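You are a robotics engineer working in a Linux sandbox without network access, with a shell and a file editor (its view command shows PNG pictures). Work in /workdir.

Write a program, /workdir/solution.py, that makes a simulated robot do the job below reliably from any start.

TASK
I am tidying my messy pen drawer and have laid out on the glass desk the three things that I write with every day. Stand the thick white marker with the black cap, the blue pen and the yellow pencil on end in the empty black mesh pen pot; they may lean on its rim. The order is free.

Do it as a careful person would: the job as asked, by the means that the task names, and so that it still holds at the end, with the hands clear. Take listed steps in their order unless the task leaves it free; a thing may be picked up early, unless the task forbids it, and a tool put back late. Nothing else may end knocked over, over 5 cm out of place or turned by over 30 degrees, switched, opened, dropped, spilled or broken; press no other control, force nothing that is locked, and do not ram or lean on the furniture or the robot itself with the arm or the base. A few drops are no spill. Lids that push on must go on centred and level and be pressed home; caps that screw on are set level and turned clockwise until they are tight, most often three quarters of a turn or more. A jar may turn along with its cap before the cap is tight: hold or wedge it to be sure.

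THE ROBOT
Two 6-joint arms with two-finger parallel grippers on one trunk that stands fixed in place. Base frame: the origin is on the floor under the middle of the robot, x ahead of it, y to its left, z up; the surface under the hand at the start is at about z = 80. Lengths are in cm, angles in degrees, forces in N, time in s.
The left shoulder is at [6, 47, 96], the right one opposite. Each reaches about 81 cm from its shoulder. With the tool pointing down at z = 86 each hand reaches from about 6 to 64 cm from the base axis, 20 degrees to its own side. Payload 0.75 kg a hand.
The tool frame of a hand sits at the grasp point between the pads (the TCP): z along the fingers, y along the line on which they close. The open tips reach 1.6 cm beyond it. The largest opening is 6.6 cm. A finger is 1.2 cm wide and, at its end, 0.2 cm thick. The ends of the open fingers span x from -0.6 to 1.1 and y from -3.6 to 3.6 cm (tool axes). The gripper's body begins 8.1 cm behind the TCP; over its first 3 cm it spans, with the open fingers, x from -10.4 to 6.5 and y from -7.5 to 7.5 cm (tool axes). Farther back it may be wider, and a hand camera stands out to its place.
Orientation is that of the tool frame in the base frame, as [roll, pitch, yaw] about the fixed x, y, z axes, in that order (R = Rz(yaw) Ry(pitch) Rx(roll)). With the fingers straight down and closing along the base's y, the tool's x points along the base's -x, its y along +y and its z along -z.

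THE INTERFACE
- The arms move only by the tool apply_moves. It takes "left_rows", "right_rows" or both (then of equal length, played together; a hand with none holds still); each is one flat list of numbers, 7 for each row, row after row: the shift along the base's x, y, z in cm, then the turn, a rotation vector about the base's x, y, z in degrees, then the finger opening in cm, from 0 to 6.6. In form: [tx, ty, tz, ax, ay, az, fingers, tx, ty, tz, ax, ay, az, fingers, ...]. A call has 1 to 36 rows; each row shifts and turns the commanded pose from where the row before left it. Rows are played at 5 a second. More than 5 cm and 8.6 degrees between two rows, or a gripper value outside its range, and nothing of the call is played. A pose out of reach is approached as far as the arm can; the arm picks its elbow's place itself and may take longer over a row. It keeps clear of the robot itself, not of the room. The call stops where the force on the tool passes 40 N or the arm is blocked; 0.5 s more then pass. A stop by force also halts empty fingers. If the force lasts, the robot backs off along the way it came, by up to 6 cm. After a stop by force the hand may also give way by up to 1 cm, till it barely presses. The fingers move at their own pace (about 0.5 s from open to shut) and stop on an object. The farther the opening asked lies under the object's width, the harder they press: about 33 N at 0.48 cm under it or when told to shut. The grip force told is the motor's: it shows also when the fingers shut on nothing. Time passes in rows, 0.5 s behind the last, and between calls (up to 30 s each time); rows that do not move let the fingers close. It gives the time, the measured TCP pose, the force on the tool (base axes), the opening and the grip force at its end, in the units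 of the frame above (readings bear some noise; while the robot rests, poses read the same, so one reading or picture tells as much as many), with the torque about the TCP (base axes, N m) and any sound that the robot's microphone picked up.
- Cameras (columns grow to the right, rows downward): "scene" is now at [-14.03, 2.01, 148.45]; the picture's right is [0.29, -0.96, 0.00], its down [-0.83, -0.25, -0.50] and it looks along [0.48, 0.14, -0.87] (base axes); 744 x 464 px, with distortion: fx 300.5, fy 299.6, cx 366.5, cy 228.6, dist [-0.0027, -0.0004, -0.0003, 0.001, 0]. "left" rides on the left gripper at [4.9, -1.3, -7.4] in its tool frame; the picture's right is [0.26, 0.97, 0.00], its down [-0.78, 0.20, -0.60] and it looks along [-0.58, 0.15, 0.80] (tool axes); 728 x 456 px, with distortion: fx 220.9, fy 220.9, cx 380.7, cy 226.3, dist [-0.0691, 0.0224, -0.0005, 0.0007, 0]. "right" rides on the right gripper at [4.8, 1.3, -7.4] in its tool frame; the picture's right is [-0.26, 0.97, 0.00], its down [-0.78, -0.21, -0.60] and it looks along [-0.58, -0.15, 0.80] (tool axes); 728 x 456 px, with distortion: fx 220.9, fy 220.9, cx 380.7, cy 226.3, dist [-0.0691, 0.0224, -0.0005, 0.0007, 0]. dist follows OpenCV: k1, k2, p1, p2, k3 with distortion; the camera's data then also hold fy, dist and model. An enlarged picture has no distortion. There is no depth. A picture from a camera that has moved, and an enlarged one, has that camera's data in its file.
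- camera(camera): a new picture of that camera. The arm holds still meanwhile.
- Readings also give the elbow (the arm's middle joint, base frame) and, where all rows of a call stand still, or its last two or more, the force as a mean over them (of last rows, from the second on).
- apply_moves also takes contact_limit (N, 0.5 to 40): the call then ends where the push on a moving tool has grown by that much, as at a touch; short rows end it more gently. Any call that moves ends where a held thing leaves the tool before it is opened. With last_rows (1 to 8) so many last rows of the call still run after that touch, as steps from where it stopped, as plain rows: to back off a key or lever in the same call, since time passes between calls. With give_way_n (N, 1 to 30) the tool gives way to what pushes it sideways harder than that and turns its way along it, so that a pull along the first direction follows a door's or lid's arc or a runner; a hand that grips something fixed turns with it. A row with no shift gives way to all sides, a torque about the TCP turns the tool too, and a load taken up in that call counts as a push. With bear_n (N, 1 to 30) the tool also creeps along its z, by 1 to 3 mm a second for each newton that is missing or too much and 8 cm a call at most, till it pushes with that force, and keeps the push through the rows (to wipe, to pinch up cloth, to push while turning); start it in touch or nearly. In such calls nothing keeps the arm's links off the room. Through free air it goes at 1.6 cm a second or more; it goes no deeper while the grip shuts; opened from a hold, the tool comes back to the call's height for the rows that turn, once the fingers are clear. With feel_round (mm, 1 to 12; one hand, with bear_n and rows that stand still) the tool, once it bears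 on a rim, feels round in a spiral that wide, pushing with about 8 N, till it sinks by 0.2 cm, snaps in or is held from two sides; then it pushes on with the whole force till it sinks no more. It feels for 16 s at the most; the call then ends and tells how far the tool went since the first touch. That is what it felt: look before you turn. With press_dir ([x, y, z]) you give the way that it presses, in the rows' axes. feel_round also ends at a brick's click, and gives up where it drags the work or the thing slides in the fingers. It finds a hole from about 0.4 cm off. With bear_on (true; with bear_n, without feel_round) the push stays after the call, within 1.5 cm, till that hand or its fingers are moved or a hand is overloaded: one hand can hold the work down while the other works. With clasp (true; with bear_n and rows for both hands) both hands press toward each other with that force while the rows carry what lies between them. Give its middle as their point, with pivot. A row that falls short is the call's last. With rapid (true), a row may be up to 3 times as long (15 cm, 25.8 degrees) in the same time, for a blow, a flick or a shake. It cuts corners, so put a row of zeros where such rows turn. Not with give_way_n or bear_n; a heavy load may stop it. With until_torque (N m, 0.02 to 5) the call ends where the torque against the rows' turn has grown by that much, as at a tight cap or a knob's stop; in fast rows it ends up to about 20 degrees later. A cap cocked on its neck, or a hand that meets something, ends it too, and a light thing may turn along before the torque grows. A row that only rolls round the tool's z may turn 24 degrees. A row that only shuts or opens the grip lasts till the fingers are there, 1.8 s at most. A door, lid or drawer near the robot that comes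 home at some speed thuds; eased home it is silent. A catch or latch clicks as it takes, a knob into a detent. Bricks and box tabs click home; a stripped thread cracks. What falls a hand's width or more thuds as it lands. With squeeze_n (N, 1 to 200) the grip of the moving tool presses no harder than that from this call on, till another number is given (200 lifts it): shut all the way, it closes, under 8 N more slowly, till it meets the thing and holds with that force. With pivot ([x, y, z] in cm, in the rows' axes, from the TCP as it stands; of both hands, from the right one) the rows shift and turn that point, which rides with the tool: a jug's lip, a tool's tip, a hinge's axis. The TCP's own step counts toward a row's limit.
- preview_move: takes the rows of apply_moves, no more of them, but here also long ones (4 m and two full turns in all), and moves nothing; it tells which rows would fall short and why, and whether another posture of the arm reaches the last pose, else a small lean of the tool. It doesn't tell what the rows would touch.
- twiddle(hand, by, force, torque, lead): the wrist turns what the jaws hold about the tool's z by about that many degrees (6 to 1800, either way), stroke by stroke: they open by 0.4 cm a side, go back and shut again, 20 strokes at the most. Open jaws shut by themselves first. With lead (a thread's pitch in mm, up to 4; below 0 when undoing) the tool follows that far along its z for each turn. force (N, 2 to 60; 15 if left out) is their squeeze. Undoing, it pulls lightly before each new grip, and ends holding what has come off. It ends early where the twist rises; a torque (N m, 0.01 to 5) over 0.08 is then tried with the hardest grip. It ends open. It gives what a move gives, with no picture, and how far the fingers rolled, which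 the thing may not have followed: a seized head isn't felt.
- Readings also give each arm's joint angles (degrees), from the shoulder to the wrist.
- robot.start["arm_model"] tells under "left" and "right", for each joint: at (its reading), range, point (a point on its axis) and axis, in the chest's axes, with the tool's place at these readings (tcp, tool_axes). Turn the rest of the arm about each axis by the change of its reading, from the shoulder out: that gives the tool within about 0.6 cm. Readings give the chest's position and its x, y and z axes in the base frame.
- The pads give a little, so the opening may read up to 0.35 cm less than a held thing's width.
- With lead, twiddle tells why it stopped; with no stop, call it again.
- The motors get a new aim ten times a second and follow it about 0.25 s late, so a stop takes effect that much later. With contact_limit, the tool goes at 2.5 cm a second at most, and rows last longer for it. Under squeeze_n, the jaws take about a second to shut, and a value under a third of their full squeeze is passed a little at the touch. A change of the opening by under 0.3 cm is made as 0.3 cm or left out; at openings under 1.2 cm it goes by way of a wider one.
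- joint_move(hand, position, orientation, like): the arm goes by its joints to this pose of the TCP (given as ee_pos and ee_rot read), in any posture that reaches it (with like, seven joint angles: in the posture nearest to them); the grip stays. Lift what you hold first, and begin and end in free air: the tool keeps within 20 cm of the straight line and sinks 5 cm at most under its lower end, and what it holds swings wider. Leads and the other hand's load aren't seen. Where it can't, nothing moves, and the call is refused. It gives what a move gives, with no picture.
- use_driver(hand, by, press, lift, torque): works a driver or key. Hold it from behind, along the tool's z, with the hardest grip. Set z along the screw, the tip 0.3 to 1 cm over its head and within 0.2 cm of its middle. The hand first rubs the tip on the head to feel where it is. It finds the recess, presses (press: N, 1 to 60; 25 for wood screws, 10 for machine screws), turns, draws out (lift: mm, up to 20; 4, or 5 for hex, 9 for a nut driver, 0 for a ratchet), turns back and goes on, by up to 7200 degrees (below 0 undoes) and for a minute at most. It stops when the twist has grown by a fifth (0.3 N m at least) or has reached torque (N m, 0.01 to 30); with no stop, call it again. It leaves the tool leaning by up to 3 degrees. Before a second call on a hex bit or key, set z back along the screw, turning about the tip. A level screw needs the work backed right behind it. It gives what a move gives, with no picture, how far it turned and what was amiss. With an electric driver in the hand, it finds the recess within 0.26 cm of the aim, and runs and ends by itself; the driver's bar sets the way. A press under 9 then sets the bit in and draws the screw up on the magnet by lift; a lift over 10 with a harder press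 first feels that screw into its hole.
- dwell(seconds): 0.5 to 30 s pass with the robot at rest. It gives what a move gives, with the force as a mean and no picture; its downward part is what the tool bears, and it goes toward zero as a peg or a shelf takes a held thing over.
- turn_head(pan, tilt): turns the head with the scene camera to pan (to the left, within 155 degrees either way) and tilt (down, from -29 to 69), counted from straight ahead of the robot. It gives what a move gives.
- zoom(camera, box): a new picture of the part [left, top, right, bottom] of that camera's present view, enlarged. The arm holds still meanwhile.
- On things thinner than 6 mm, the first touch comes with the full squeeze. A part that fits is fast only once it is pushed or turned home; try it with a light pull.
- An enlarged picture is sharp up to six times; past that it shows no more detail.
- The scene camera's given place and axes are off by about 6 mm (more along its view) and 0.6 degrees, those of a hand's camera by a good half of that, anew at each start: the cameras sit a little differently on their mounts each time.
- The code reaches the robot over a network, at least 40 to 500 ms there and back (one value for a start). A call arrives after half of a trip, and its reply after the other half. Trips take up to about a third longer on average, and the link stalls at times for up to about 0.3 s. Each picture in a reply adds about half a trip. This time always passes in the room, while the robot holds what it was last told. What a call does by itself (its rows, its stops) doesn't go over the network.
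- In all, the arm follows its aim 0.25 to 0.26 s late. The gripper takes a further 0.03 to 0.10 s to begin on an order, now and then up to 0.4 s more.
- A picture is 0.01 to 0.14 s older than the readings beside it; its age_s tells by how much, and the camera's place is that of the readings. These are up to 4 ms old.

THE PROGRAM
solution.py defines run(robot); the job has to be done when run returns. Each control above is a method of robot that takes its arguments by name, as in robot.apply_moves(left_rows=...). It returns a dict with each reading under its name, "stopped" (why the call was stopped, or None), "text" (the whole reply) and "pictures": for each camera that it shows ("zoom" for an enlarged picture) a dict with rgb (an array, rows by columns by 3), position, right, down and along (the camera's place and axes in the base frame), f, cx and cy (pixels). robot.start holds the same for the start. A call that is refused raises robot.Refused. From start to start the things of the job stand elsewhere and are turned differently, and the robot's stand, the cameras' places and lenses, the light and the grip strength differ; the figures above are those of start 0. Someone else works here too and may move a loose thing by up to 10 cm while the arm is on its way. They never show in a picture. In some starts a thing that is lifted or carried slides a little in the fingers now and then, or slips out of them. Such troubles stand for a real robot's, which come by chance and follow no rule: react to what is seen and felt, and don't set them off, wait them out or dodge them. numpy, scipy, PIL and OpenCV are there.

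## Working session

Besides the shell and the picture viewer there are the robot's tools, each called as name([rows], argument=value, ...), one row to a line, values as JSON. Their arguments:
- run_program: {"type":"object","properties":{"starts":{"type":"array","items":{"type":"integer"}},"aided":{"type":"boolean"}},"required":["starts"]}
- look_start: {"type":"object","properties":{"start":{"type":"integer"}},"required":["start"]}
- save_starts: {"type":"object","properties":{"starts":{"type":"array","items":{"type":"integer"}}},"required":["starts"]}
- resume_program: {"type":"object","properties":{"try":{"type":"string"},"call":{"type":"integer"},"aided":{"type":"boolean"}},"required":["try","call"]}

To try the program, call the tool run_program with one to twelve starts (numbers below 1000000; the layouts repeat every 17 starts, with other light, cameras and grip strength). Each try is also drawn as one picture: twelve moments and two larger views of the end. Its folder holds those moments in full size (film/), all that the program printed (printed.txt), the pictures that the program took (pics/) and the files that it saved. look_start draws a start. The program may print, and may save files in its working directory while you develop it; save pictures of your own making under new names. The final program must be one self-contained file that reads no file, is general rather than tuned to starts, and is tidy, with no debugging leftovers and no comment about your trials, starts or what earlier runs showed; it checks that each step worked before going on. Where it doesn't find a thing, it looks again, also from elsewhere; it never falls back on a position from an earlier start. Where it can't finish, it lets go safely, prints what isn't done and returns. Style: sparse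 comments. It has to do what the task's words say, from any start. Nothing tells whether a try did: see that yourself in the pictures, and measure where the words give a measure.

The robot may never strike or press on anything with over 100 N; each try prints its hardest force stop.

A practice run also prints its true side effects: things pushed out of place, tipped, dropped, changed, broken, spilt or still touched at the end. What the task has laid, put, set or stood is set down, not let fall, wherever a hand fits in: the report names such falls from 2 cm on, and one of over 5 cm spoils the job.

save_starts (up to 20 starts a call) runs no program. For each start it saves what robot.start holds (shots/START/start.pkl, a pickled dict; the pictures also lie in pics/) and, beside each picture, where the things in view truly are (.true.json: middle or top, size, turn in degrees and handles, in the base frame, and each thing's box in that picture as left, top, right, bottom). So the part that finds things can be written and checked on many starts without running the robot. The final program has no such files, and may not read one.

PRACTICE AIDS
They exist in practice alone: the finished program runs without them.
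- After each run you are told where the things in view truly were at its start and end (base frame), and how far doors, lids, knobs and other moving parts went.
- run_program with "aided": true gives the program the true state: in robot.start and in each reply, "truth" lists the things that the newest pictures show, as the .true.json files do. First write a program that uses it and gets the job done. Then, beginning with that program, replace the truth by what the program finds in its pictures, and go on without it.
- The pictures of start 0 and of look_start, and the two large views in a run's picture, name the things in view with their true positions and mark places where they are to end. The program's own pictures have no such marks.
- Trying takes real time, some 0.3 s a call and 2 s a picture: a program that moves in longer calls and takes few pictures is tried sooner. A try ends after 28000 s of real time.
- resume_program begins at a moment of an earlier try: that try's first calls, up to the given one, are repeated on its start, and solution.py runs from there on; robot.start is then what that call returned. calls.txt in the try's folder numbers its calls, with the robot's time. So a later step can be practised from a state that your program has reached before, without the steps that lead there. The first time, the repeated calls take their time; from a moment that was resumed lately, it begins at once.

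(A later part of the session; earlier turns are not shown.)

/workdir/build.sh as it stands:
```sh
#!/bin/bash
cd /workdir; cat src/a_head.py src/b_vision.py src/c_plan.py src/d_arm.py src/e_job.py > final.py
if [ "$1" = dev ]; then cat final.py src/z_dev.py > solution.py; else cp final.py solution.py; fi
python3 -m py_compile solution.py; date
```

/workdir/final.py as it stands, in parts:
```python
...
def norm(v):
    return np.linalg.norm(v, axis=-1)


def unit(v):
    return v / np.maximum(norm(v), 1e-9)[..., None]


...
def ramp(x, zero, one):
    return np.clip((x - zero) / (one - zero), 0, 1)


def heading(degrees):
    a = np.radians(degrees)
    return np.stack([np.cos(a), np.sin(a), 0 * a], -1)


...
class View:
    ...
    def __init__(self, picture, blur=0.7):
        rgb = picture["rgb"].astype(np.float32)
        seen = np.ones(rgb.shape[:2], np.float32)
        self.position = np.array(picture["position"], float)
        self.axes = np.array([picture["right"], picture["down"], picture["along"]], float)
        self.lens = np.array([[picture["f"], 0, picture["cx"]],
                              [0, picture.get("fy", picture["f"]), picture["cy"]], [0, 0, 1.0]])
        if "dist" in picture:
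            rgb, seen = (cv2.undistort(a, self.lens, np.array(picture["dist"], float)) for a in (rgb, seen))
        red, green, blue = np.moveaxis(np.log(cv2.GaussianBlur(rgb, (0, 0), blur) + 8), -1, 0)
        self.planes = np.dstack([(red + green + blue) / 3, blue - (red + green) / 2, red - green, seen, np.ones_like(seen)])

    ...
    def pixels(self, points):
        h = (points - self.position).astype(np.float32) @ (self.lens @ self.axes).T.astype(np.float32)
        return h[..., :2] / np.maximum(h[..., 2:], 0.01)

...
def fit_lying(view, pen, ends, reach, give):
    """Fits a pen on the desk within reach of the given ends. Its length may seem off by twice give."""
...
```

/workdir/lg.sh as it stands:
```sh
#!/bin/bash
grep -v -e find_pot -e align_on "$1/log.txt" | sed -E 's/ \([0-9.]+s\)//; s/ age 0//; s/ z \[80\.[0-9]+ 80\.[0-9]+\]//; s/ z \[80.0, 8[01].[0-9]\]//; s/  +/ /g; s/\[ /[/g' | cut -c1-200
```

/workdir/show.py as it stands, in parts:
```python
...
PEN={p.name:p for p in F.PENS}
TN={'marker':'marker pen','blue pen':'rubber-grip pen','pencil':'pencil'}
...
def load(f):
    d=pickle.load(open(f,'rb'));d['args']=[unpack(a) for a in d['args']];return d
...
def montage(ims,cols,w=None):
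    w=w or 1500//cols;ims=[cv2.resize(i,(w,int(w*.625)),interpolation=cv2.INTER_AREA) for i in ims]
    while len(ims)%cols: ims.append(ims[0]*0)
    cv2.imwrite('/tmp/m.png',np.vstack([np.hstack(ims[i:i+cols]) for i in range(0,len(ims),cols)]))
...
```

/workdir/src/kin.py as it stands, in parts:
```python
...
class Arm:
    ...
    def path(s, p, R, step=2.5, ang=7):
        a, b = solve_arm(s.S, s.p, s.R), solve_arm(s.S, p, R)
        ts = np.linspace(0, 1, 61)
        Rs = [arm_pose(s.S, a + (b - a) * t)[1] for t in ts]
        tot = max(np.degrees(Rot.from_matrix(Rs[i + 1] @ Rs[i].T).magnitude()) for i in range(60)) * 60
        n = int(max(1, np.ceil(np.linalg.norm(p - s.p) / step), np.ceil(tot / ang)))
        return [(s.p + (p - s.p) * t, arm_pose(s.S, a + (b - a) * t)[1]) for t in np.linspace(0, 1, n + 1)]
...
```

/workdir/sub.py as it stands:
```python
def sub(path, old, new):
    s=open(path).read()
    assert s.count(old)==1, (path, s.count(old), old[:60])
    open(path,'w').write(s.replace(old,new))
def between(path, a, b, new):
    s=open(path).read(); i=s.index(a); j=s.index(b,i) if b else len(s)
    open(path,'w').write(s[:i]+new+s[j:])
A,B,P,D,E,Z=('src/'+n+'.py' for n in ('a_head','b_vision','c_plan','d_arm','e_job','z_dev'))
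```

run_program(starts=[0,2,4,5,16,18,31,20,23,26,28,30], aided=true)

```text
start 0: the program ran to its end; ended at 327 s after 201 calls; force stops 0; side effects: none; picture: runs/014_start0/film.png
truly, at the start (base frame, cm): marker pen middle [27.4, -13.9, 80.9], turned 96.0 degrees; pen pot top [36.8, 17.4, 80.4], turned -86.0 degrees; pencil middle [25.7, 22.4, 80.4], turned -123.0 degrees; rubber-grip pen middle [44.0, -10.9, 80.5], turned -92.0 degrees; pen pot middle [36.8, 17.4, 84.9], turned -86.0 degrees; computer mouse middle [58.0, 22.0, 82.2], turned -82.0 degrees; mouse mat middle [57.5, 21.5, 80.2], turned -90.0 degrees; dial middle [73.0, 24.0, 84.8], turned to 0.0 degrees (shut 0.0, open 355.0); timer middle [73.0, 24.0, 81.7], turned -100.0 degrees; mobile phone middle [70.0, 0.7, 80.5], turned -115.0 degrees
truly, at the end (base frame, cm): marker pen middle [38.1, 18.1, 86.9], turned 38.0 degrees; pen pot top [36.9, 17.4, 80.4], turned -87.0 degrees; pencil middle [35.1, 17.0, 87.7], turned -141.0 degrees; rubber-grip pen middle [36.6, 16.4, 86.3], turned -61.0 degrees; pen pot middle [36.9, 17.4, 84.9], turned -87.0 degrees; computer mouse middle [58.0, 22.0, 82.2], turned -82.0 degrees; mouse mat middle [57.5, 21.5, 80.2], turned -90.0 degrees
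truly, parts that move: dial turns from 0 (shut) to 355 (open) degrees: 0 at the start, 0 to 0 on the way, 0 at the end; yellow order book cover turns from 0 (shut) to 185 (open) degrees: -0 at the start, -0 to -0 on the way, -0 at the end; computer power button slides from 0 (shut) to 2 (open) mm: -0 at the start, -0 to -0 on the way, -0 at the end; top drawer slides from 0 (shut) to 300 (open) mm: 0 at the start, 0 to 0 on the way, 0 at the end; maroon notebook cover turns from 0 (shut) to 180 (open) degrees: 0 at the start, 0 to 0 on the way, 0 at the end; red hardback notebook cover turns from 0 (shut) to 185 (open) degrees: -0 at the start, -0 to -0 on the way, -0 at the end; phone side button slides from 0 (shut) to 1 (open) mm: -0 at the start, -0 to -0 on the way, -0 at the end
Setback: the blue pen left the fingers.
All three stand in the pot.

start 2: the program ran to its end; ended at 325 s after 178 calls; force stops 0; side effects: none; picture: runs/014_start2/film.png
truly, at the start (base frame, cm): marker pen middle [36.7, -17.0, 80.9], turned 159.0 degrees; pen pot top [41.1, 9.3, 80.4], turned 127.0 degrees; pencil middle [27.2, 23.8, 80.4], turned 113.0 degrees; rubber-grip pen middle [47.1, -12.7, 80.5], turned 75.0 degrees; pen pot middle [41.1, 9.3, 84.9], turned 127.0 degrees; computer mouse middle [58.0, 12.0, 82.2], turned -82.0 degrees; mouse mat middle [57.5, 11.5, 80.2], turned -90.0 degrees; mobile phone middle [70.0, -9.3, 80.5], turned -115.0 degrees; yellow order book cover middle [60.1, -9.9, 63.0], turned to -0.0 degrees (shut 0.0, open 185.0)
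truly, at the end (base frame, cm): marker pen middle [41.7, 9.5, 87.1], turned 82.0 degrees; pen pot top [41.1, 9.3, 80.4], turned 127.0 degrees; pencil middle [42.1, 12.1, 88.6], turned 38.0 degrees; rubber-grip pen middle [41.0, 8.4, 86.3], turned 146.0 degrees; pen pot middle [41.1, 9.3, 84.9], turned 127.0 degrees; keyboard middle [60.0, 46.5, 81.3], turned -88.0 degrees
truly, parts that move: yellow order book cover turns from 0 (shut) to 185 (open) degrees: -0 at the start, -0 to -0 on the way, -0 at the end; dial turns from 0 (shut) to 355 (open) degrees: 0 at the start, 0 to 0 on the way, 0 at the end; computer power button slides from 0 (shut) to 2 (open) mm: -0 at the start, -0 to -0 on the way, -0 at the end; phone side button slides from 0 (shut) to 1 (open) mm: -0 at the start, -0 to -0 on the way, -0 at the end
Setback: the blue pen is not where it was seen.
All three stand in the pot.

start 4: the program ran to its end; ended at 342 s after 233 calls; force stops 0; side effects: none; picture: runs/014_start4/film.png
truly, at the start (base frame, cm): marker pen middle [40.4, -28.3, 80.9], turned 17.0 degrees; pen pot top [37.5, -6.0, 80.4], turned -78.0 degrees; pencil middle [38.9, 21.0, 80.4], turned 151.0 degrees; rubber-grip pen middle [60.2, -16.6, 80.5], turned 119.0 degrees; pen pot middle [37.5, -6.0, 84.9], turned -78.0 degrees; computer mouse middle [63.0, 12.0, 82.2], turned -82.0 degrees; mouse mat middle [62.5, 11.5, 80.2], turned -90.0 degrees
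truly, at the end (base frame, cm): marker pen middle [37.1, -5.3, 86.5], turned 85.0 degrees; pen pot top [37.5, -5.9, 80.4], turned -78.0 degrees; pencil middle [39.1, -6.3, 87.6], turned 141.0 degrees; rubber-grip pen middle [37.4, -7.0, 86.3], turned 27.0 degrees; pen pot middle [37.5, -5.9, 84.9], turned -78.0 degrees
truly, parts that move: yellow order book cover turns from 0 (shut) to 185 (open) degrees: -0 at the start, -0 to -0 on the way, -0 at the end; top drawer slides from 0 (shut) to 300 (open) mm: 0 at the start, 0 to 0 on the way, 0 at the end; dial turns from 0 (shut) to 355 (open) degrees: 0 at the start, 0 to 0 on the way, 0 at the end; maroon notebook cover turns from 0 (shut) to 180 (open) degrees: 0 at the start, 0 to 0 on the way, 0 at the end; red hardback notebook cover turns from 0 (shut) to 185 (open) degrees: -0 at the start, -0 to -0 on the way, -0 at the end; phone side button slides from 0 (shut) to 1 (open) mm: -0 at the start, -0 to -0 on the way, -0 at the end
Setback: the marker is not where it was seen.
Setback: the blue pen left the fingers.
All three stand in the pot.

start 5: the program ran to its end; ended at 285 s after 200 calls; force stops 0; side effects: none; picture: runs/014_start5/film.png
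truly, at the start (base frame, cm): marker pen middle [46.2, -26.3, 80.9], turned 92.0 degrees; pen pot top [43.6, -10.7, 80.4], turned 96.0 degrees; pencil middle [42.3, 12.7, 80.4], turned -131.0 degrees; rubber-grip pen middle [57.2, -23.9, 80.5], turned -170.0 degrees; pen pot middle [43.6, -10.7, 84.9], turned 96.0 degrees; computer mouse middle [63.0, 7.0, 82.2], turned -82.0 degrees; mouse mat middle [62.5, 6.5, 80.2], turned -90.0 degrees
truly, at the end (base frame, cm): marker pen middle [44.1, -9.1, 87.0], turned -119.0 degrees; pen pot top [43.7, -10.6, 80.4], turned 96.0 degrees; pencil middle [44.8, -12.4, 87.8], turned -96.0 degrees; rubber-grip pen middle [42.9, -11.1, 86.3], turned 167.0 degrees; pen pot middle [43.7, -10.6, 84.9], turned 96.0 degrees
truly, parts that move: yellow order book cover turns from 0 (shut) to 185 (open) degrees: -0 at the start, -0 to -0 on the way, -0 at the end; top drawer slides from 0 (shut) to 300 (open) mm: 0 at the start, 0 to 0 on the way, 0 at the end; dial turns from 0 (shut) to 355 (open) degrees: 0 at the start, 0 to 0 on the way, 0 at the end; computer power button slides from 0 (shut) to 2 (open) mm: -0 at the start, -0 to -0 on the way, -0 at the end; phone side button slides from 0 (shut) to 1 (open) mm: -0 at the start, -0 to -0 on the way, -0 at the end
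All three stand in the pot.

start 16: the program ran to its end; ended at 281 s after 169 calls; force stops 0; side effects: none; picture: runs/014_start16/film.png
truly, at the start (base frame, cm): marker pen middle [35.4, -23.4, 80.9], turned -68.0 degrees; pen pot top [32.9, -8.8, 80.4], turned -178.0 degrees; pencil middle [36.1, 16.9, 80.4], turned 36.0 degrees; rubber-grip pen middle [50.3, -21.7, 80.5], turned 69.0 degrees; pen pot middle [32.9, -8.8, 84.9], turned -178.0 degrees; computer mouse middle [58.0, 12.0, 82.2], turned -82.0 degrees; mouse mat middle [57.5, 11.5, 80.2], turned -90.0 degrees; dial middle [73.0, 14.0, 84.8], turned to 0.0 degrees (shut 0.0, open 355.0); timer middle [73.0, 14.0, 81.7], turned -100.0 degrees; mobile phone middle [70.0, -9.2, 80.5], turned -115.0 degrees
truly, at the end (base frame, cm): marker pen middle [33.6, -7.4, 86.9], turned 57.0 degrees; pen pot top [33.0, -8.7, 80.4], turned -178.0 degrees; pencil middle [31.0, -9.5, 87.8], turned 161.0 degrees; rubber-grip pen middle [32.5, -9.1, 86.3], turned -20.0 degrees; pen pot middle [33.0, -8.7, 84.9], turned -178.0 degrees; keyboard middle [60.0, 46.5, 81.3], turned -88.0 degrees
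truly, parts that move: dial turns from 0 (shut) to 355 (open) degrees: 0 at the start, 0 to 0 on the way, 0 at the end; yellow order book cover turns from 0 (shut) to 185 (open) degrees: -0 at the start, -0 to -0 on the way, -0 at the end; red hardback notebook cover turns from 0 (shut) to 185 (open) degrees: -0 at the start, -0 to -0 on the way, -0 at the end; maroon notebook cover turns from 0 (shut) to 180 (open) degrees: 0 at the start, 0 to 0 on the way, 0 at the end; top drawer slides from 0 (shut) to 300 (open) mm: 0 at the start, 0 to 0 on the way, 0 at the end
All three stand in the pot.

start 18: the program ran to its end; ended at 356 s after 189 calls; force stops 0; side effects: none; picture: runs/014_start18/film.png
truly, at the start (base frame, cm): marker pen middle [32.0, -6.0, 80.9], turned 2.0 degrees; pencil middle [27.1, 9.8, 80.4], turned 48.0 degrees; rubber-grip pen middle [47.0, -21.9, 80.5], turned 4.0 degrees; pen pot middle [50.8, -0.1, 84.9], turned -96.0 degrees; computer mouse middle [58.0, 17.0, 82.2], turned -82.0 degrees; mouse mat middle [57.5, 16.5, 80.2], turned -90.0 degrees; dial middle [73.0, 19.0, 84.8], turned to 0.0 degrees (shut 0.0, open 355.0); timer middle [73.0, 19.0, 81.7], turned -100.0 degrees; mobile phone middle [70.0, -4.3, 80.5], turned -115.0 degrees
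truly, at the end (base frame, cm): marker pen middle [49.3, 0.0, 86.9], turned 0.0 degrees; pen pot top [50.9, 0.0, 80.4], turned -96.0 degrees; pencil middle [52.0, 1.9, 87.8], turned -72.0 degrees; rubber-grip pen middle [51.4, -0.6, 86.3], turned 76.0 degrees; keyboard middle [60.0, 51.5, 81.3], turned -88.0 degrees; computer mouse middle [58.0, 17.0, 82.2], turned -82.0 degrees
truly, parts that move: dial turns from 0 (shut) to 355 (open) degrees: 0 at the start, 0 to 0 on the way, 0 at the end; yellow order book cover turns from 0 (shut) to 185 (open) degrees: -0 at the start, -0 to -0 on the way, -0 at the end; phone side button slides from 0 (shut) to 1 (open) mm: -0 at the start, -0 to -0 on the way, -0 at the end; computer power button slides from 0 (shut) to 2 (open) mm: -0 at the start, -0 to -0 on the way, -0 at the end; top drawer slides from 0 (shut) to 300 (open) mm: 0 at the start, 0 to 0 on the way, 0 at the end
All three stand in the pot.

start 31: the program ran to its end; ended at 355 s after 224 calls; force stops 0; side effects: none; picture: runs/014_start31/film.png
truly, at the start (base frame, cm): marker pen middle [29.8, -19.3, 80.9], turned -123.0 degrees; pen pot top [42.1, 4.4, 80.4], turned -102.0 degrees; pencil middle [34.9, 20.3, 80.4], turned -25.0 degrees; rubber-grip pen middle [52.5, -10.3, 80.5], turned -61.0 degrees; pen pot middle [42.1, 4.4, 84.9], turned -102.0 degrees; computer mouse middle [63.0, 12.0, 82.2], turned -82.0 degrees; mouse mat middle [62.5, 11.5, 80.2], turned -90.0 degrees
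truly, at the end (base frame, cm): marker pen middle [43.6, 5.0, 87.0], turned -169.0 degrees; pen pot top [42.1, 4.4, 80.4], turned -103.0 degrees; pencil middle [40.5, 3.4, 87.6], turned 67.0 degrees; rubber-grip pen middle [42.5, 3.7, 86.3], turned -20.0 degrees; pen pot middle [42.1, 4.4, 84.9], turned -103.0 degrees
truly, parts that move: yellow order book cover turns from 0 (shut) to 185 (open) degrees: -0 at the start, -0 to -0 on the way, -0 at the end; dial turns from 0 (shut) to 355 (open) degrees: 0 at the start, 0 to 0 on the way, 0 at the end; computer power button slides from 0 (shut) to 2 (open) mm: -0 at the start, -0 to -0 on the way, -0 at the end; phone side button slides from 0 (shut) to 1 (open) mm: -0 at the start, -0 to -0 on the way, -0 at the end
Setback: the blue pen left the fingers.
All three stand in the pot.

start 20: the program ran to its end; ended at 272 s after 195 calls; force stops 0; side effects: none; picture: runs/014_start20/film.png
truly, at the start (base frame, cm): marker pen middle [45.7, -23.4, 80.9], turned -112.0 degrees; pen pot top [44.9, -7.9, 80.4], turned -123.0 degrees; pencil middle [45.8, 12.3, 80.4], turned -125.0 degrees; rubber-grip pen middle [61.3, -18.6, 80.5], turned -159.0 degrees; pen pot middle [44.9, -7.9, 84.9], turned -123.0 degrees; computer mouse middle [63.0, 17.0, 82.2], turned -82.0 degrees; mouse mat middle [62.5, 16.5, 80.2], turned -90.0 degrees
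truly, at the end (base frame, cm): marker pen middle [46.2, -6.8, 86.8], turned 72.0 degrees; pen pot top [45.0, -7.7, 80.4], turned -124.0 degrees; pencil middle [43.4, -8.1, 87.5], turned 43.0 degrees; rubber-grip pen middle [44.4, -9.5, 86.8], turned -69.0 degrees; pen pot middle [45.0, -7.8, 84.9], turned -124.0 degrees
truly, parts that move: yellow order book cover turns from 0 (shut) to 185 (open) degrees: -0 at the start, -0 to -0 on the way, -0 at the end; top drawer slides from 0 (shut) to 300 (open) mm: 0 at the start, 0 to 0 on the way, 0 at the end; dial turns from 0 (shut) to 355 (open) degrees: 0 at the start, 0 to 0 on the way, 0 at the end; computer power button slides from 0 (shut) to 2 (open) mm: -0 at the start, -0 to -0 on the way, -0 at the end; phone side button slides from 0 (shut) to 1 (open) mm: -0 at the start, -0 to -0 on the way, -0 at the end; maroon notebook cover turns from 0 (shut) to 180 (open) degrees: 0 at the start, 0 to 0 on the way, 0 at the end; red hardback notebook cover turns from 0 (shut) to 185 (open) degrees: -0 at the start, -0 to -0 on the way, -0 at the end
All three stand in the pot.

start 23: the program ran to its end; ended at 329 s after 208 calls; force stops 0; side effects: none; picture: runs/014_start23/film.png
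truly, at the start (base frame, cm): marker pen middle [22.6, -10.2, 80.9], turned 89.0 degrees; pen pot top [38.4, -6.7, 80.4], turned 62.0 degrees; pencil middle [29.6, 3.2, 80.4], turned 18.0 degrees; rubber-grip pen middle [52.2, -9.9, 80.5], turned 137.0 degrees; pen pot middle [38.4, -6.7, 84.9], turned 62.0 degrees; computer mouse middle [58.0, 12.0, 82.2], turned -82.0 degrees; mouse mat middle [57.5, 11.5, 80.2], turned -90.0 degrees; dial middle [73.0, 14.0, 84.8], turned to 0.0 degrees (shut 0.0, open 355.0); mobile phone middle [70.0, -9.3, 80.5], turned -115.0 degrees; timer middle [73.0, 14.0, 81.7], turned -100.0 degrees
truly, at the end (base frame, cm): marker pen middle [38.6, -8.0, 86.8], turned -82.0 degrees; pen pot top [38.5, -6.6, 80.4], turned 62.0 degrees; pencil middle [39.8, -5.1, 87.6], turned -93.0 degrees; rubber-grip pen middle [38.3, -5.6, 86.3], turned -28.0 degrees; pen pot middle [38.5, -6.6, 84.9], turned 62.0 degrees; keyboard middle [60.0, 46.5, 81.3], turned -88.0 degrees
truly, parts that move: dial turns from 0 (shut) to 355 (open) degrees: 0 at the start, 0 to 0 on the way, 0 at the end; yellow order book cover turns from 0 (shut) to 185 (open) degrees: -0 at the start, -0 to -0 on the way, -0 at the end; computer power button slides from 0 (shut) to 2 (open) mm: -0 at the start, -0 to -0 on the way, -0 at the end; phone side button slides from 0 (shut) to 1 (open) mm: -0 at the start, -0 to -0 on the way, -0 at the end; maroon notebook cover turns from 0 (shut) to 180 (open) degrees: 0 at the start, 0 to 0 on the way, 0 at the end
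Setback: the marker is not where it was seen.
All three stand in the pot.

start 26: the program ran to its end; ended at 352 s after 196 calls; force stops 0; side effects: none; picture: runs/014_start26/film.png
truly, at the start (base frame, cm): marker pen middle [25.8, -29.2, 80.9], turned -58.0 degrees; pen pot top [39.5, -9.2, 80.4], turned -28.0 degrees; pencil middle [28.2, 11.7, 80.4], turned -64.0 degrees; rubber-grip pen middle [49.6, -24.7, 80.5], turned -165.0 degrees; pen pot middle [39.5, -9.2, 84.9], turned -28.0 degrees; computer mouse middle [58.0, 7.0, 82.2], turned -82.0 degrees; mouse mat middle [57.5, 6.5, 80.2], turned -90.0 degrees; dial middle [73.0, 9.0, 84.8], turned to 0.0 degrees (shut 0.0, open 355.0); timer middle [73.0, 9.0, 81.7], turned -100.0 degrees; mobile phone middle [70.0, -14.2, 80.5], turned -115.0 degrees
truly, at the end (base frame, cm): marker pen middle [40.5, -8.0, 86.9], turned -103.0 degrees; pen pot top [39.6, -9.1, 80.4], turned -28.0 degrees; pencil middle [37.8, -9.3, 87.6], turned 35.0 degrees; rubber-grip pen middle [39.6, -10.1, 86.3], turned -47.0 degrees; pen pot middle [39.6, -9.1, 84.9], turned -28.0 degrees; keyboard middle [60.0, 41.5, 81.3], turned -88.0 degrees
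truly, parts that move: dial turns from 0 (shut) to 355 (open) degrees: 0 at the start, 0 to 0 on the way, 0 at the end; yellow order book cover turns from 0 (shut) to 185 (open) degrees: -0 at the start, -0 to -0 on the way, -0 at the end; computer power button slides from 0 (shut) to 2 (open) mm: -0 at the start, -0 to -0 on the way, -0 at the end; maroon notebook cover turns from 0 (shut) to 180 (open) degrees: 0 at the start, 0 to 0 on the way, 0 at the end; red hardback notebook cover turns from 0 (shut) to 185 (open) degrees: -0 at the start, -0 to -0 on the way, -0 at the end; top drawer slides from 0 (shut) to 300 (open) mm: 0 at the start, 0 to 0 on the way, 0 at the end; phone side button slides from 0 (shut) to 1 (open) mm: -0 at the start, -0 to -0 on the way, -0 at the end
Setback: the pencil is not where it was seen.
Setback: the pencil is not where it was seen.
Setback: the pencil is not where it was seen.
All three stand in the pot.

start 28: the program ran to its end; ended at 282 s after 187 calls; force stops 0; side effects: none; picture: runs/014_start28/film.png
truly, at the start (base frame, cm): marker pen middle [25.7, -16.6, 80.9], turned -154.0 degrees; pen pot top [36.9, 2.0, 80.4], turned -85.0 degrees; pencil middle [38.5, 18.7, 80.4], turned -62.0 degrees; rubber-grip pen middle [46.9, -15.1, 80.5], turned -28.0 degrees; pen pot middle [36.9, 2.0, 84.9], turned -85.0 degrees; computer mouse middle [58.0, 12.0, 82.2], turned -82.0 degrees; mouse mat middle [57.5, 11.5, 80.2], turned -90.0 degrees
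truly, at the end (base frame, cm): marker pen middle [38.2, 2.6, 86.9], turned 177.0 degrees; pen pot top [36.9, 2.1, 80.4], turned -85.0 degrees; pencil middle [35.7, 0.8, 87.6], turned 15.0 degrees; rubber-grip pen middle [36.3, 2.5, 86.4], turned -85.0 degrees; keyboard middle [60.0, 46.5, 81.3], turned -88.0 degrees; pen pot middle [36.9, 2.1, 84.9], turned -85.0 degrees
truly, parts that move: yellow order book cover turns from 0 (shut) to 185 (open) degrees: -0 at the start, -0 to -0 on the way, -0 at the end; dial turns from 0 (shut) to 355 (open) degrees: 0 at the start, 0 to 0 on the way, 0 at the end; phone side button slides from 0 (shut) to 1 (open) mm: -0 at the start, -0 to -0 on the way, -0 at the end; computer power button slides from 0 (shut) to 2 (open) mm: -0 at the start, -0 to -0 on the way, -0 at the end
Setback: the marker is not where it was seen.
All three stand in the pot.

start 30: the program ran to its end; ended at 330 s after 169 calls; force stops 0; side effects: none; picture: runs/014_start30/film.png
truly, at the start (base frame, cm): marker pen middle [35.4, -31.1, 80.9], turned -44.0 degrees; pen pot top [38.4, -1.7, 80.4], turned 143.0 degrees; pencil middle [28.1, 17.1, 80.4], turned -176.0 degrees; rubber-grip pen middle [45.0, -17.4, 80.5], turned 172.0 degrees; pen pot middle [38.4, -1.7, 84.9], turned 143.0 degrees; computer mouse middle [58.0, 12.0, 82.2], turned -82.0 degrees; mouse mat middle [57.5, 11.5, 80.2], turned -90.0 degrees
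truly, at the end (base frame, cm): marker pen middle [38.0, -0.2, 87.0], turned 112.0 degrees; pen pot top [38.4, -1.7, 80.4], turned 141.0 degrees; pencil middle [40.4, -0.5, 87.8], turned -99.0 degrees; rubber-grip pen middle [37.5, -3.5, 86.9], turned -68.0 degrees; pen pot middle [38.4, -1.7, 84.9], turned 141.0 degrees; keyboard middle [60.0, 46.5, 81.3], turned -88.0 degrees
truly, parts that move: yellow order book cover turns from 0 (shut) to 185 (open) degrees: -0 at the start, -0 to -0 on the way, -0 at the end; top drawer slides from 0 (shut) to 300 (open) mm: 0 at the start, 0 to 0 on the way, 0 at the end; dial turns from 0 (shut) to 355 (open) degrees: 0 at the start, 0 to 0 on the way, 0 at the end; computer power button slides from 0 (shut) to 2 (open) mm: -0 at the start, -0 to -0 on the way, -0 at the end; phone side button slides from 0 (shut) to 1 (open) mm: -0 at the start, -0 to -0 on the way, -0 at the end
All three stand in the pot.
```

```bash
cd /workdir && cp final.py good_v1.py; python3 summ.py '014*' | cut -c1-260; for s in 2 26; do echo == $s; ./lg.sh runs/014_start$s | grep -B3 TROUBLE | cut -c1-150; done
```

```text
014_start0 l(1,-1,28,0,0) r(1,-1,28,0,0) !146.3 blue pen left the fingers r(1,-1,28,0,0) l(1,-1,28,0,0) | pot moved 0.1 up 0.0 | pot:0.24(31) al:0.47(3) held:0.22(16) standing:0.50(6)
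014_start2 r(1,-1,28,0,0) r(0,-1,28,0,0) !122.4 blue pen is not where it was s r(0,-1,28,0,0) l(1,-1,0,0,0) | pot moved 0.0 up 0.0 | pot:0.63(29) al:0.56(3) held:0.13(16) standing:0.54(6)
014_start4 r(1,-1,20,0,0) !23.6 marker is not where it was see r(1,-1,28,0,0) r(0,-1,28,-16,-18) !152.9 blue pen left the fingers r(0,-1,28,-16,0) l(0,-1,20,0,0) | pot moved 0.1 up 0.0 | pot:0.69(31) al:0.67(3) held:0.54(12) standing:0.56(6)
014_start5 r(0,-1,28,0,0) r(1,-1,28,0,0) r(1,-1,28,0,-9) | pot moved 0.1 up 0.0 | pot:0.35(31) al:0.53(3) held:0.61(14) standing:0.49(6)
014_start16 r(1,-1,28,0,0) r(0,-1,28,0,0) l(1,-1,28,0,0) | pot moved 0.1 up 0.0 | pot:0.62(28) al:0.48(3) held:0.54(13) standing:0.44(6)
014_start18 r(0,-1,28,0,0) r(0,-1,28,0,0) l(0,-1,28,0,0) | pot moved 0.1 up 0.0 | pot:0.64(32) al:0.60(4) held:0.52(15) standing:0.42(8)
014_start20 r(1,-1,28,0,0) r(1,-1,28,0,0) l(0,-1,28,0,0) | pot moved 0.1 up 0.0 | pot:0.52(31) al:0.42(3) held:0.59(16) standing:0.58(6)
014_start23 r(1,-1,28,0,0) !26.9 marker is not where it was see r(1,-1,28,0,0) r(0,-1,28,-16,-18) l(0,-1,28,0,0) | pot moved 0.2 up 0.0 | pot:0.24(33) al:0.55(3) held:0.51(15) standing:0.45(6)
014_start26 r(0,-1,28,0,0) r(1,-1,20,0,0) r(1,1,28,0,0) !203.1 pencil is not where it was see l(0,-1,20,0,0) !221.3 pencil is not where it was see l(1,-1,0,0,0) !241.9 pencil is not where it was see l(0,-1,20,8,0) | pot moved 0.1 up 0.0 | pot:0.66(32) al:0.46(
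014_start28 r(0,-1,28,0,0) !24.2 marker is not where it was see r(0,-1,28,0,0) r(0,-1,20,0,0) l(0,-1,28,-8,0) | pot moved 0.1 up 0.0 | pot:0.48(29) al:0.54(3) held:0.55(12) standing:0.53(6)
014_start30 r(1,-1,28,0,0) r(1,-1,28,0,0) l(0,-1,28,0,0) | pot moved 0.0 up 0.0 | pot:0.73(28) al:0.66(3) held:0.52(13) standing:0.47(6)
014_start31 r(0,-1,20,0,0) r(1,-1,28,-8,0) !147.9 blue pen left the fingers r(1,-1,28,-8,0) l(0,-1,10,0,0) | pot moved 0.0 up 0.0 | pot:0.65(31) al:0.64(3) held:0.55(14) standing:0.58(6)
== 2
 117.6 #34 fit_lying blue pen [46.04 -17.09 80.48] yaw -103 0.26 true [47.1, -12.7, 80.5] yaw 75.0
 117.6 #36 fit_lying blue pen [48.4 -11.86 80.48] yaw 76 0.84 true [47.1, -12.7, 80.5] yaw 75.0
 122.4 #37 fit_lying blue pen [50.89 -9.66 80.48] yaw 77 0.13 true [44.2, -7.8, 80.5] yaw 78.0 z [79.9, 81.2]
 122.4 TROUBLE the blue pen is not where it was seen
== 26
 191.9 #60 find_lying pencil [28.3 10.8 80.38] yaw -64 [0.93 0.48 0.26 0.26] true [28.2, 11.7, 80.4] yaw -64.0
 191.9 #61 plan_grasp right Grasp(top=1, side=1, tilt=28, roll=0, skew=0)
 203.1 #62 fit_lying pencil [28.26 10.94 80.38] yaw -64 0.22 true [28.2, 11.7, 80.4] yaw -64.0
 203.1 TROUBLE the pencil is not where it was seen
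 211.5 #64 find_lying pencil [28.31 10.81 80.38] yaw -64 [0.94 0.48 0.26 0.26] true [28.2, 11.7, 80.4] yaw -64.0
 211.5 #65 plan_grasp left Grasp(top=0, side=-1, tilt=20, roll=0, skew=0)
 221.3 #66 fit_lying pencil [27.7 11.44 80.38] yaw -61 0.23 true [28.2, 11.7, 80.4] yaw -64.0
 221.3 TROUBLE the pencil is not where it was seen
--
 238.7 #71 fit_lying pencil [27.88 9.56 80.38] yaw 120 0.28 true [28.2, 11.7, 80.4] yaw -64.0
 238.7 #73 fit_lying pencil [28.34 10.76 80.38] yaw -63 0.94 true [28.2, 11.7, 80.4] yaw -64.0
 241.9 #74 fit_lying pencil [23.37 13.44 80.38] yaw -65 0.20 true [25.7, 6.9, 80.4] yaw -64.0 z [79.8, 80.9]
 241.9 TROUBLE the pencil is not where it was seen
```

```bash
cd /workdir && python3 show.py 2 runs/014_start26/d062* runs/014_start26/d066* runs/014_start26/d070* runs/013_start9/d070*; for s in 0 2; do ./lg.sh runs/014_start$s | grep -E "fit_held.*\] 0\.([0-3][0-9]|4[0-9]) shift" | cut -c1-190; done
```

```text
 200.1 #60 fit_held blue pen [32.19 10.22 105.75] yaw -96 z [98.9 112.6] 0.48 shift [-1.17 -0.88 1.51 -1.66 -2.07 1.24] true [34.4, 11.6, 105.4] yaw -80.0 z [98.4, 112.4]
 200.1 #61 fit_held blue pen [32.19 10.2 106.04] yaw -93 z [99.18 112.91] 0.49 shift [-0.51 -5.4 -0.65 -1.72 -0.92 1.47] true [34.4, 11.6, 105.4] yaw -80.0 z [98.4, 112.4]
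 200.1 #62 fit_held blue pen [32.32 10.16 105.68] yaw -90 z [98.77 112.58] 0.46 shift [-2.05 3.92 1.69 -1.17 -2.91 1.78] true [34.4, 11.6, 105.4] yaw -80.0 z [98.4, 112.4]
 200.1 #63 fit_held blue pen [32.09 10.82 106.09] yaw -85 z [101.02 111.16] 0.22 shift [-0.53 -4.67 -2.94 -1.51 -2.39 0.13] true [34.4, 11.6, 105.4] yaw -80.0 z [98.4, 112.4]
 200.1 #64 fit_held blue pen [33.71 5.68 107.07] yaw 92 z [103.36 110.78] 0.24 shift [-1.13 -3.52 4.38 0.06 -0.37 0.91] true [34.4, 11.6, 105.4] yaw -80.0 z [98.4, 112.4]
 289.2 #89 fit_held pencil [43.18 12.98 93.76] yaw 28 z [85.42 102.11] 0.45 shift [-0.31 -0.15 0.08 0.04 -0.1 0. ] true [42.2, 12.2, 93.4] yaw 29.0 z [84.9, 101.9]
 289.2 #90 fit_held pencil [43.33 12.97 94.1 ] yaw 40 z [85.83 102.37] 0.31 shift [1.84 4.26 -1.49 -0.38 -0.97 1.14] true [42.2, 12.2, 93.4] yaw 29.0 z [84.9, 101.9]
 289.2 #91 fit_held pencil [43.63 13.61 94.12] yaw -16 z [85.6 102.64] 0.22 shift [-1.36 -3.45 -0.19 0.45 0.83 0.37] true [42.2, 12.2, 93.4] yaw 29.0 z [84.9, 101.9]
 289.2 #92 fit_held pencil [43.2 9.97 95.32] yaw 69 z [89.06 101.59] 0.13 shift [2.71 1.07 -2.32 -0.49 -0.95 1.78] true [42.2, 12.2, 93.4] yaw 29.0 z [84.9, 101.9]
 289.2 #93 fit_held pencil [43.82 16.59 94.88] yaw -81 z [87.46 102.3 ] 0.15 shift [-2.78 -1.02 -1.13 0.85 1.33 0.62] true [42.2, 12.2, 93.4] yaw 29.0 z [84.9, 101.9]
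```

View /tmp/m.png

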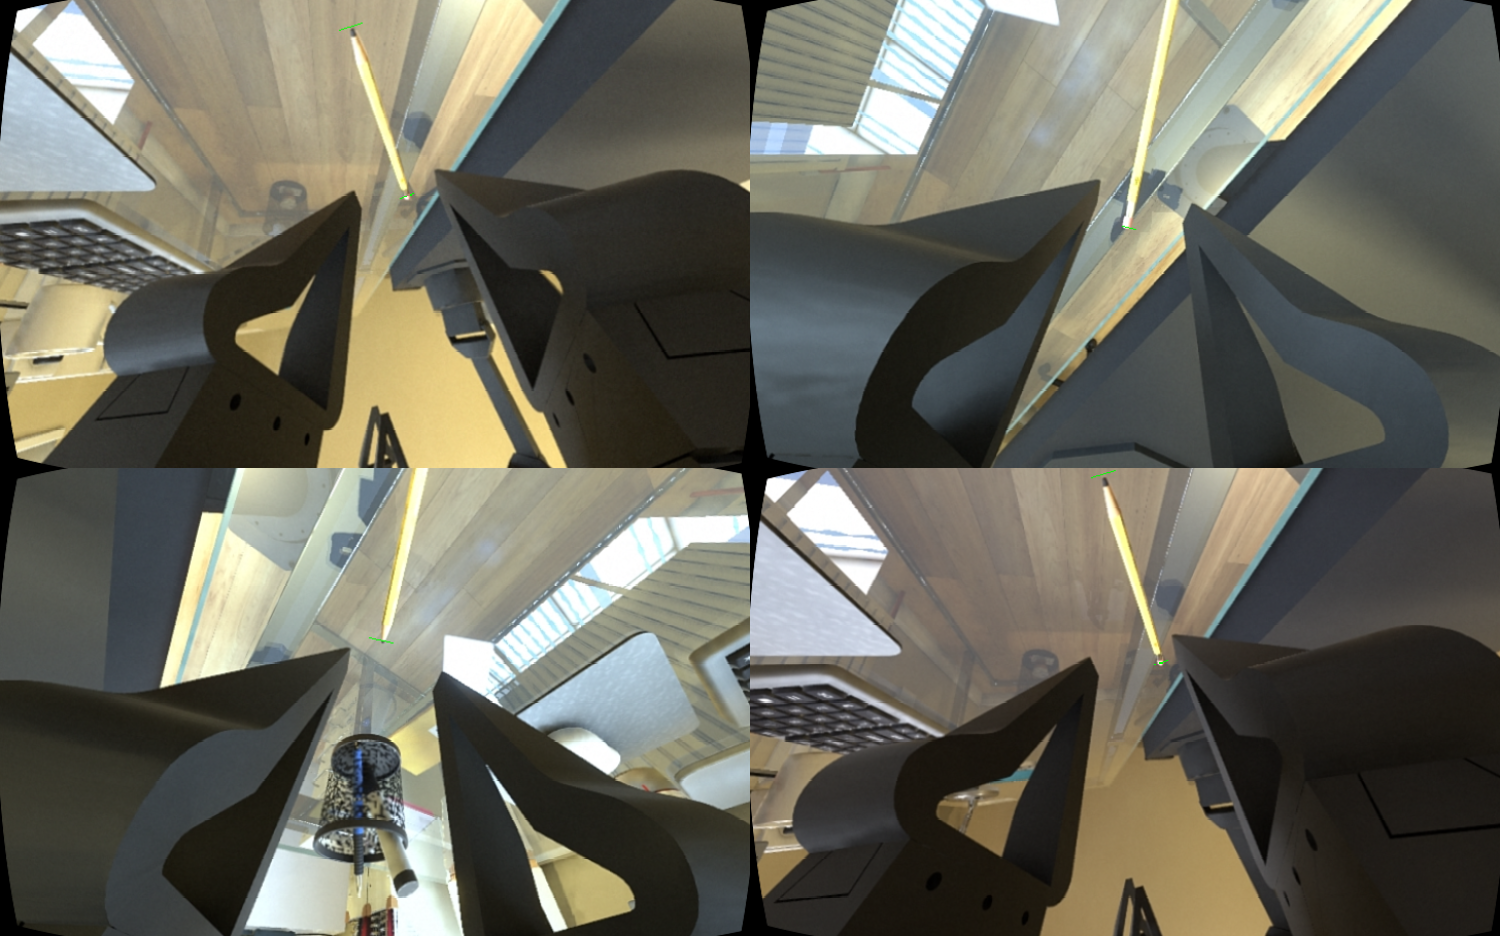

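```bash
cd /workdir && ls runs/014_start26/pics | head -30 | tr '\n' ' '; python3 - <<'EOF'
import glob,json,cv2,numpy as np
for run in ['014_start26','014_start16']:
  fs=sorted(glob.glob(f'/workdir/runs/{run}/pics/*.png'))
  last={}
  n=0
  for f in fs:
    j=json.load(open(f[:-4]+'.json')); im=cv2.imread(f)
    name=f.split('_')[-1][:-4]
    key=tuple(np.round(j['position'],0))
    if name!='zoom': last[key]=(im,j,f); continue
    if key in last and n<8:
        im0,j0,f0=last[key]
        K=lambda j:np.array([[j['f'],0,j['cx']],[0,j.get('fy',j['f']),j['cy']],[0,0,1]])
        A=lambda j:np.array([j['right'],j['down'],j['along']])
        u=cv2.undistort(im0,K(j0),np.array(j0['dist'],float))
        w=cv2.warpPerspective(u,K(j)@A(j)@np.linalg.inv(K(j0)@A(j0)),im.shape[1::-1])
        print(f0[-14:],f[-13:],'full mean %.0f crop of full %.0f zoom %.0f'%(im0.mean(),w.mean(),im.mean())); n+=1
EOF
```

```text
000_left.json 000_left.png 000_right.json 000_right.png 000_scene.json 000_scene.png 002_scene.json 002_scene.png 006_zoom.json 006_zoom.png 009_right.json 009_right.png 010_zoom.json 010_zoom.png 012_right.json 012_right.png 023_right.json 023_right.png 027_zoom.json 027_zoom.png 031_zoom.json 031_zoom.png 032_left.json 032_left.png 034_zoom.json 034_zoom.png 035_zoom.json 035_zoom.png 036_zoom.json 036_zoom.png /002_scene.png /006_zoom.png full mean 105 crop of full 127 zoom 112
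/002_scene.png /010_zoom.png full mean 105 crop of full 127 zoom 108
/002_scene.png /027_zoom.png full mean 105 crop of full 153 zoom 122
/002_scene.png /031_zoom.png full mean 105 crop of full 146 zoom 122
s/032_left.png /034_zoom.png full mean 114 crop of full 124 zoom 127
/002_scene.png /035_zoom.png full mean 105 crop of full 146 zoom 122
s/032_left.png /036_zoom.png full mean 114 crop of full 124 zoom 130
/002_scene.png /039_zoom.png full mean 105 crop of full 146 zoom 121
/002_scene.png /006_zoom.png full mean 108 crop of full 123 zoom 116
/002_scene.png /010_zoom.png full mean 108 crop of full 123 zoom 111
/002_scene.png /027_zoom.png full mean 108 crop of full 142 zoom 112
/002_scene.png /031_zoom.png full mean 108 crop of full 142 zoom 115
s/032_left.png /034_zoom.png full mean 90 crop of full 92 zoom 98
/002_scene.png /035_zoom.png full mean 108 crop of full 142 zoom 115
s/032_left.png /036_zoom.png full mean 90 crop of full 92 zoom 99
/002_scene.png /040_zoom.png full mean 108 crop of full 142 zoom 115
```

```bash
cd /workdir && cat ev4.py; python3 - <<'EOF'
from show import *
np.set_printoptions(precision=2,suppress=True,linewidth=200)
ims=[]
for f in ['014_start26/d062','014_start26/d066','013_start9/d070']:
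    d=load(f'runs/{f}_fit_lying.pkl'); v=d['args'][0]; e=d['result'][0]
    pts=e[0]+np.outer([0.3,0.7,1.5,4,8,12],F.unit(e[1]-e[0]))
    px=v.pixels(pts).round().astype(int)
    print(f,[v.rgb[y,x].tolist() for x,y in px if 0<=y<456])
    x,y=px[0]; ims.append(cv2.resize(v.rgb[max(y-45,0):y+15,x-48:x+48,::-1],(480,300),interpolation=cv2.INTER_NEAREST))
montage(ims,3)
EOF
```

```text
"""hand lying evaluation over dumps"""
import sys,glob,time; sys.path.insert(0,'/workdir')
from show import *
np.set_printoptions(precision=2,suppress=True,linewidth=200)
def true_ends(t,pen): return np.array(t['centre'])+np.outer([-.5,.5],F.heading(t['yaw']))*pen.length
rows=[];cnt={}
for f in sorted(sum([glob.glob(f'/workdir/runs/{p}/d*_fit_lying.pkl') for p in sys.argv[1:]],[])):
    raw=pickle.load(open(f,'rb')); name=raw['args'][1]; t=raw['truth'].get(TN[name])
    if not t or raw['args'][0]['position'][2]>130: continue
    key=(f.split('runs/')[1].split('/')[0],name); cnt[key]=cnt.get(key,0)+1
    if cnt[key]>4: continue
    d=load(f); v,pen,e0,reach,give=d['args']; te=true_ends(t,pen)
    present=np.linalg.norm(e0-te,axis=1).max()<7
    e,s=F.fit_lying(v,pen,e0,reach,2.0); ef,sf=F.fit_lying(v,pen,e0[::-1],max(reach,4),2.0)
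    rows.append((present,s,sf,d['result'][1],f.split('runs/')[1][:15],name,np.linalg.norm(e-d['result'][0],axis=1),np.linalg.norm(e[1]-e[0])-pen.length,draw(d,(e,s))[0]))
rows.sort(key=lambda r:(not r[0],r[1]))
P=[r for r in rows if r[0]]; A=[r for r in rows if not r[0]]
print('present',len(P),np.percentile([r[1] for r in P],[0,5,25,50,100]),'flip margin',np.percentile([r[1]-r[2] for r in P],[0,5,25,50]))
for r in P[:8]+A: print(r[0],'new %.2f flipped %.2f old %.2f'%r[1:4],r[4],r[5],r[6],'%.1f'%r[7])
M=sorted(P,key=lambda r:-r[6].max())[:6]
for r in M: print('moved',r[0],'new %.2f flipped %.2f old %.2f'%r[1:4],r[4],r[5],r[6],'%.1f'%r[7])
montage([r[-1] for r in P[:6]+M],3)
014_start26/d062 [[164, 138, 107], [173, 154, 119], [227, 218, 144], [255, 255, 195], [251, 252, 193], [255, 255, 171]]
014_start26/d066 [[209, 160, 128], [196, 149, 122], [232, 231, 197], [245, 233, 128], [245, 233, 147], [241, 233, 145]]
013_start9/d070 [[251, 219, 208], [145, 115, 90], [117, 103, 62], [255, 254, 163], [255, 255, 166], [255, 255, 154]]
```

View /tmp/m.png

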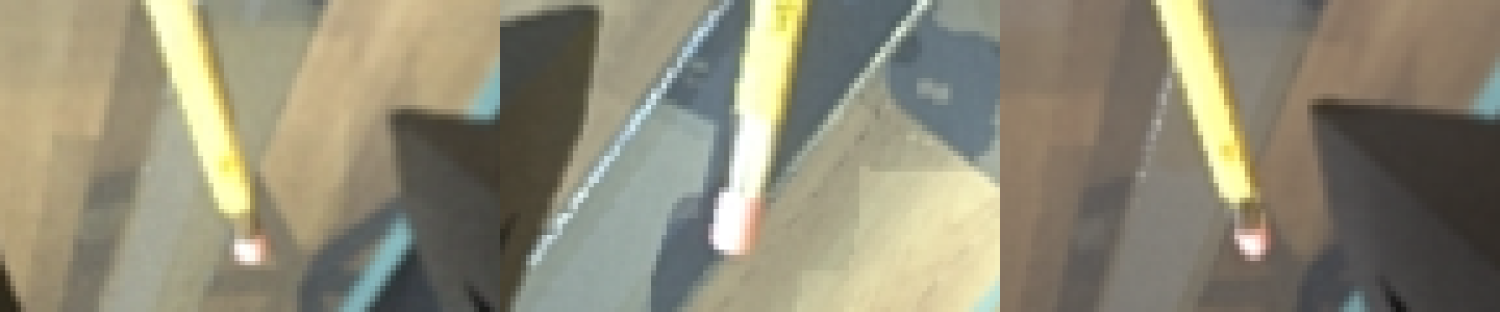

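```bash
cd /workdir && cat > ev7.py <<'EOF'
"""rescoring stored fits (no search) with a changed View"""
import sys,glob; sys.path.insert(0,'/workdir')
from show import *
np.set_printoptions(precision=2,suppress=True,linewidth=200)
def true_ends(t,pen): return np.array(t['centre'])+np.outer([-.5,.5],F.heading(t['yaw']))*pen.length
R={}
for f in sorted(sum([glob.glob(f'/workdir/runs/{p}/d*_fit_lying.pkl') for p in sys.argv[1:]],[])):
    raw=pickle.load(open(f,'rb')); name=raw['args'][1]; t=raw['truth'].get(TN[name])
    if not t or raw['args'][0]['position'][2]>130: continue
    pen=PEN[name]; e0=raw['args'][2]; te=true_ends(t,pen)
    if (e0[1]-e0[0])@(te[1]-te[0])<0: continue
    present=np.linalg.norm(e0-te,axis=1).max()<4.5
    if present and name!='pencil' and raw['result'][1]>0.7: continue
    d=load(f); v,pen,e0,reach,give=d['args']
    e,s=F.fit_lying(v,pen,e0,reach,2.0)
    R.setdefault((name,present),[]).append((s,raw['result'][1]))
for k in sorted(R):
    r=np.array(R[k]); o=np.argsort(r[:,1]*(1 if k[1] else -1))[:9]; print(k,len(r),'new',r[o,0],'old',r[o,1])
EOF
python3 - <<'EOF'
from sub import *
sub(B,'''        red, green, blue = np.moveaxis(np.log(cv2.GaussianBlur(rgb, (0, 0), blur) + 8), -1, 0)
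''','''        # Where red or green is clipped and blue is not, the colour is warmer than it shows.
        clipped = ramp(rgb, 232, 254)
        rgb[..., :2] *= 1 + 0.3 * clipped[..., :2] * (1 - clipped[..., 2:])
        red, green, blue = np.moveaxis(np.log(cv2.GaussianBlur(rgb, (0, 0), blur) + 8), -1, 0)
''')
EOF
./build.sh dev; time python3 ev7.py '013*' '014*'
```

```text
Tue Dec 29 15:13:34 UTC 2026
('blue pen', np.False_) 1 new [0.14] old [0.13]
('blue pen', np.True_) 10 new [0.54 0.56 0.58 0.61 0.63 0.67 0.68 0.68 0.68] old [0.54 0.56 0.58 0.61 0.63 0.67 0.68 0.68 0.68]
('marker', np.False_) 6 new [0.36 0.36 0.34 0.33 0.33 0.34] old [0.36 0.35 0.34 0.33 0.32 0.32]
('marker', np.True_) 34 new [0.54 0.56 0.56 0.61 0.6  0.66 0.61 0.61 0.68] old [0.52 0.56 0.57 0.58 0.6  0.61 0.61 0.61 0.61]
('pencil', np.False_) 3 new [0.88 0.45 0.16] old [0.84 0.44 0.16]
('pencil', np.True_) 90 new [0.2  0.48 0.63 0.65 0.74 0.54 0.65 0.51 0.63] old [0.2  0.22 0.23 0.4  0.43 0.44 0.46 0.49 0.51]
real	0m21.296s
user	0m20.111s
sys	0m1.708s
```

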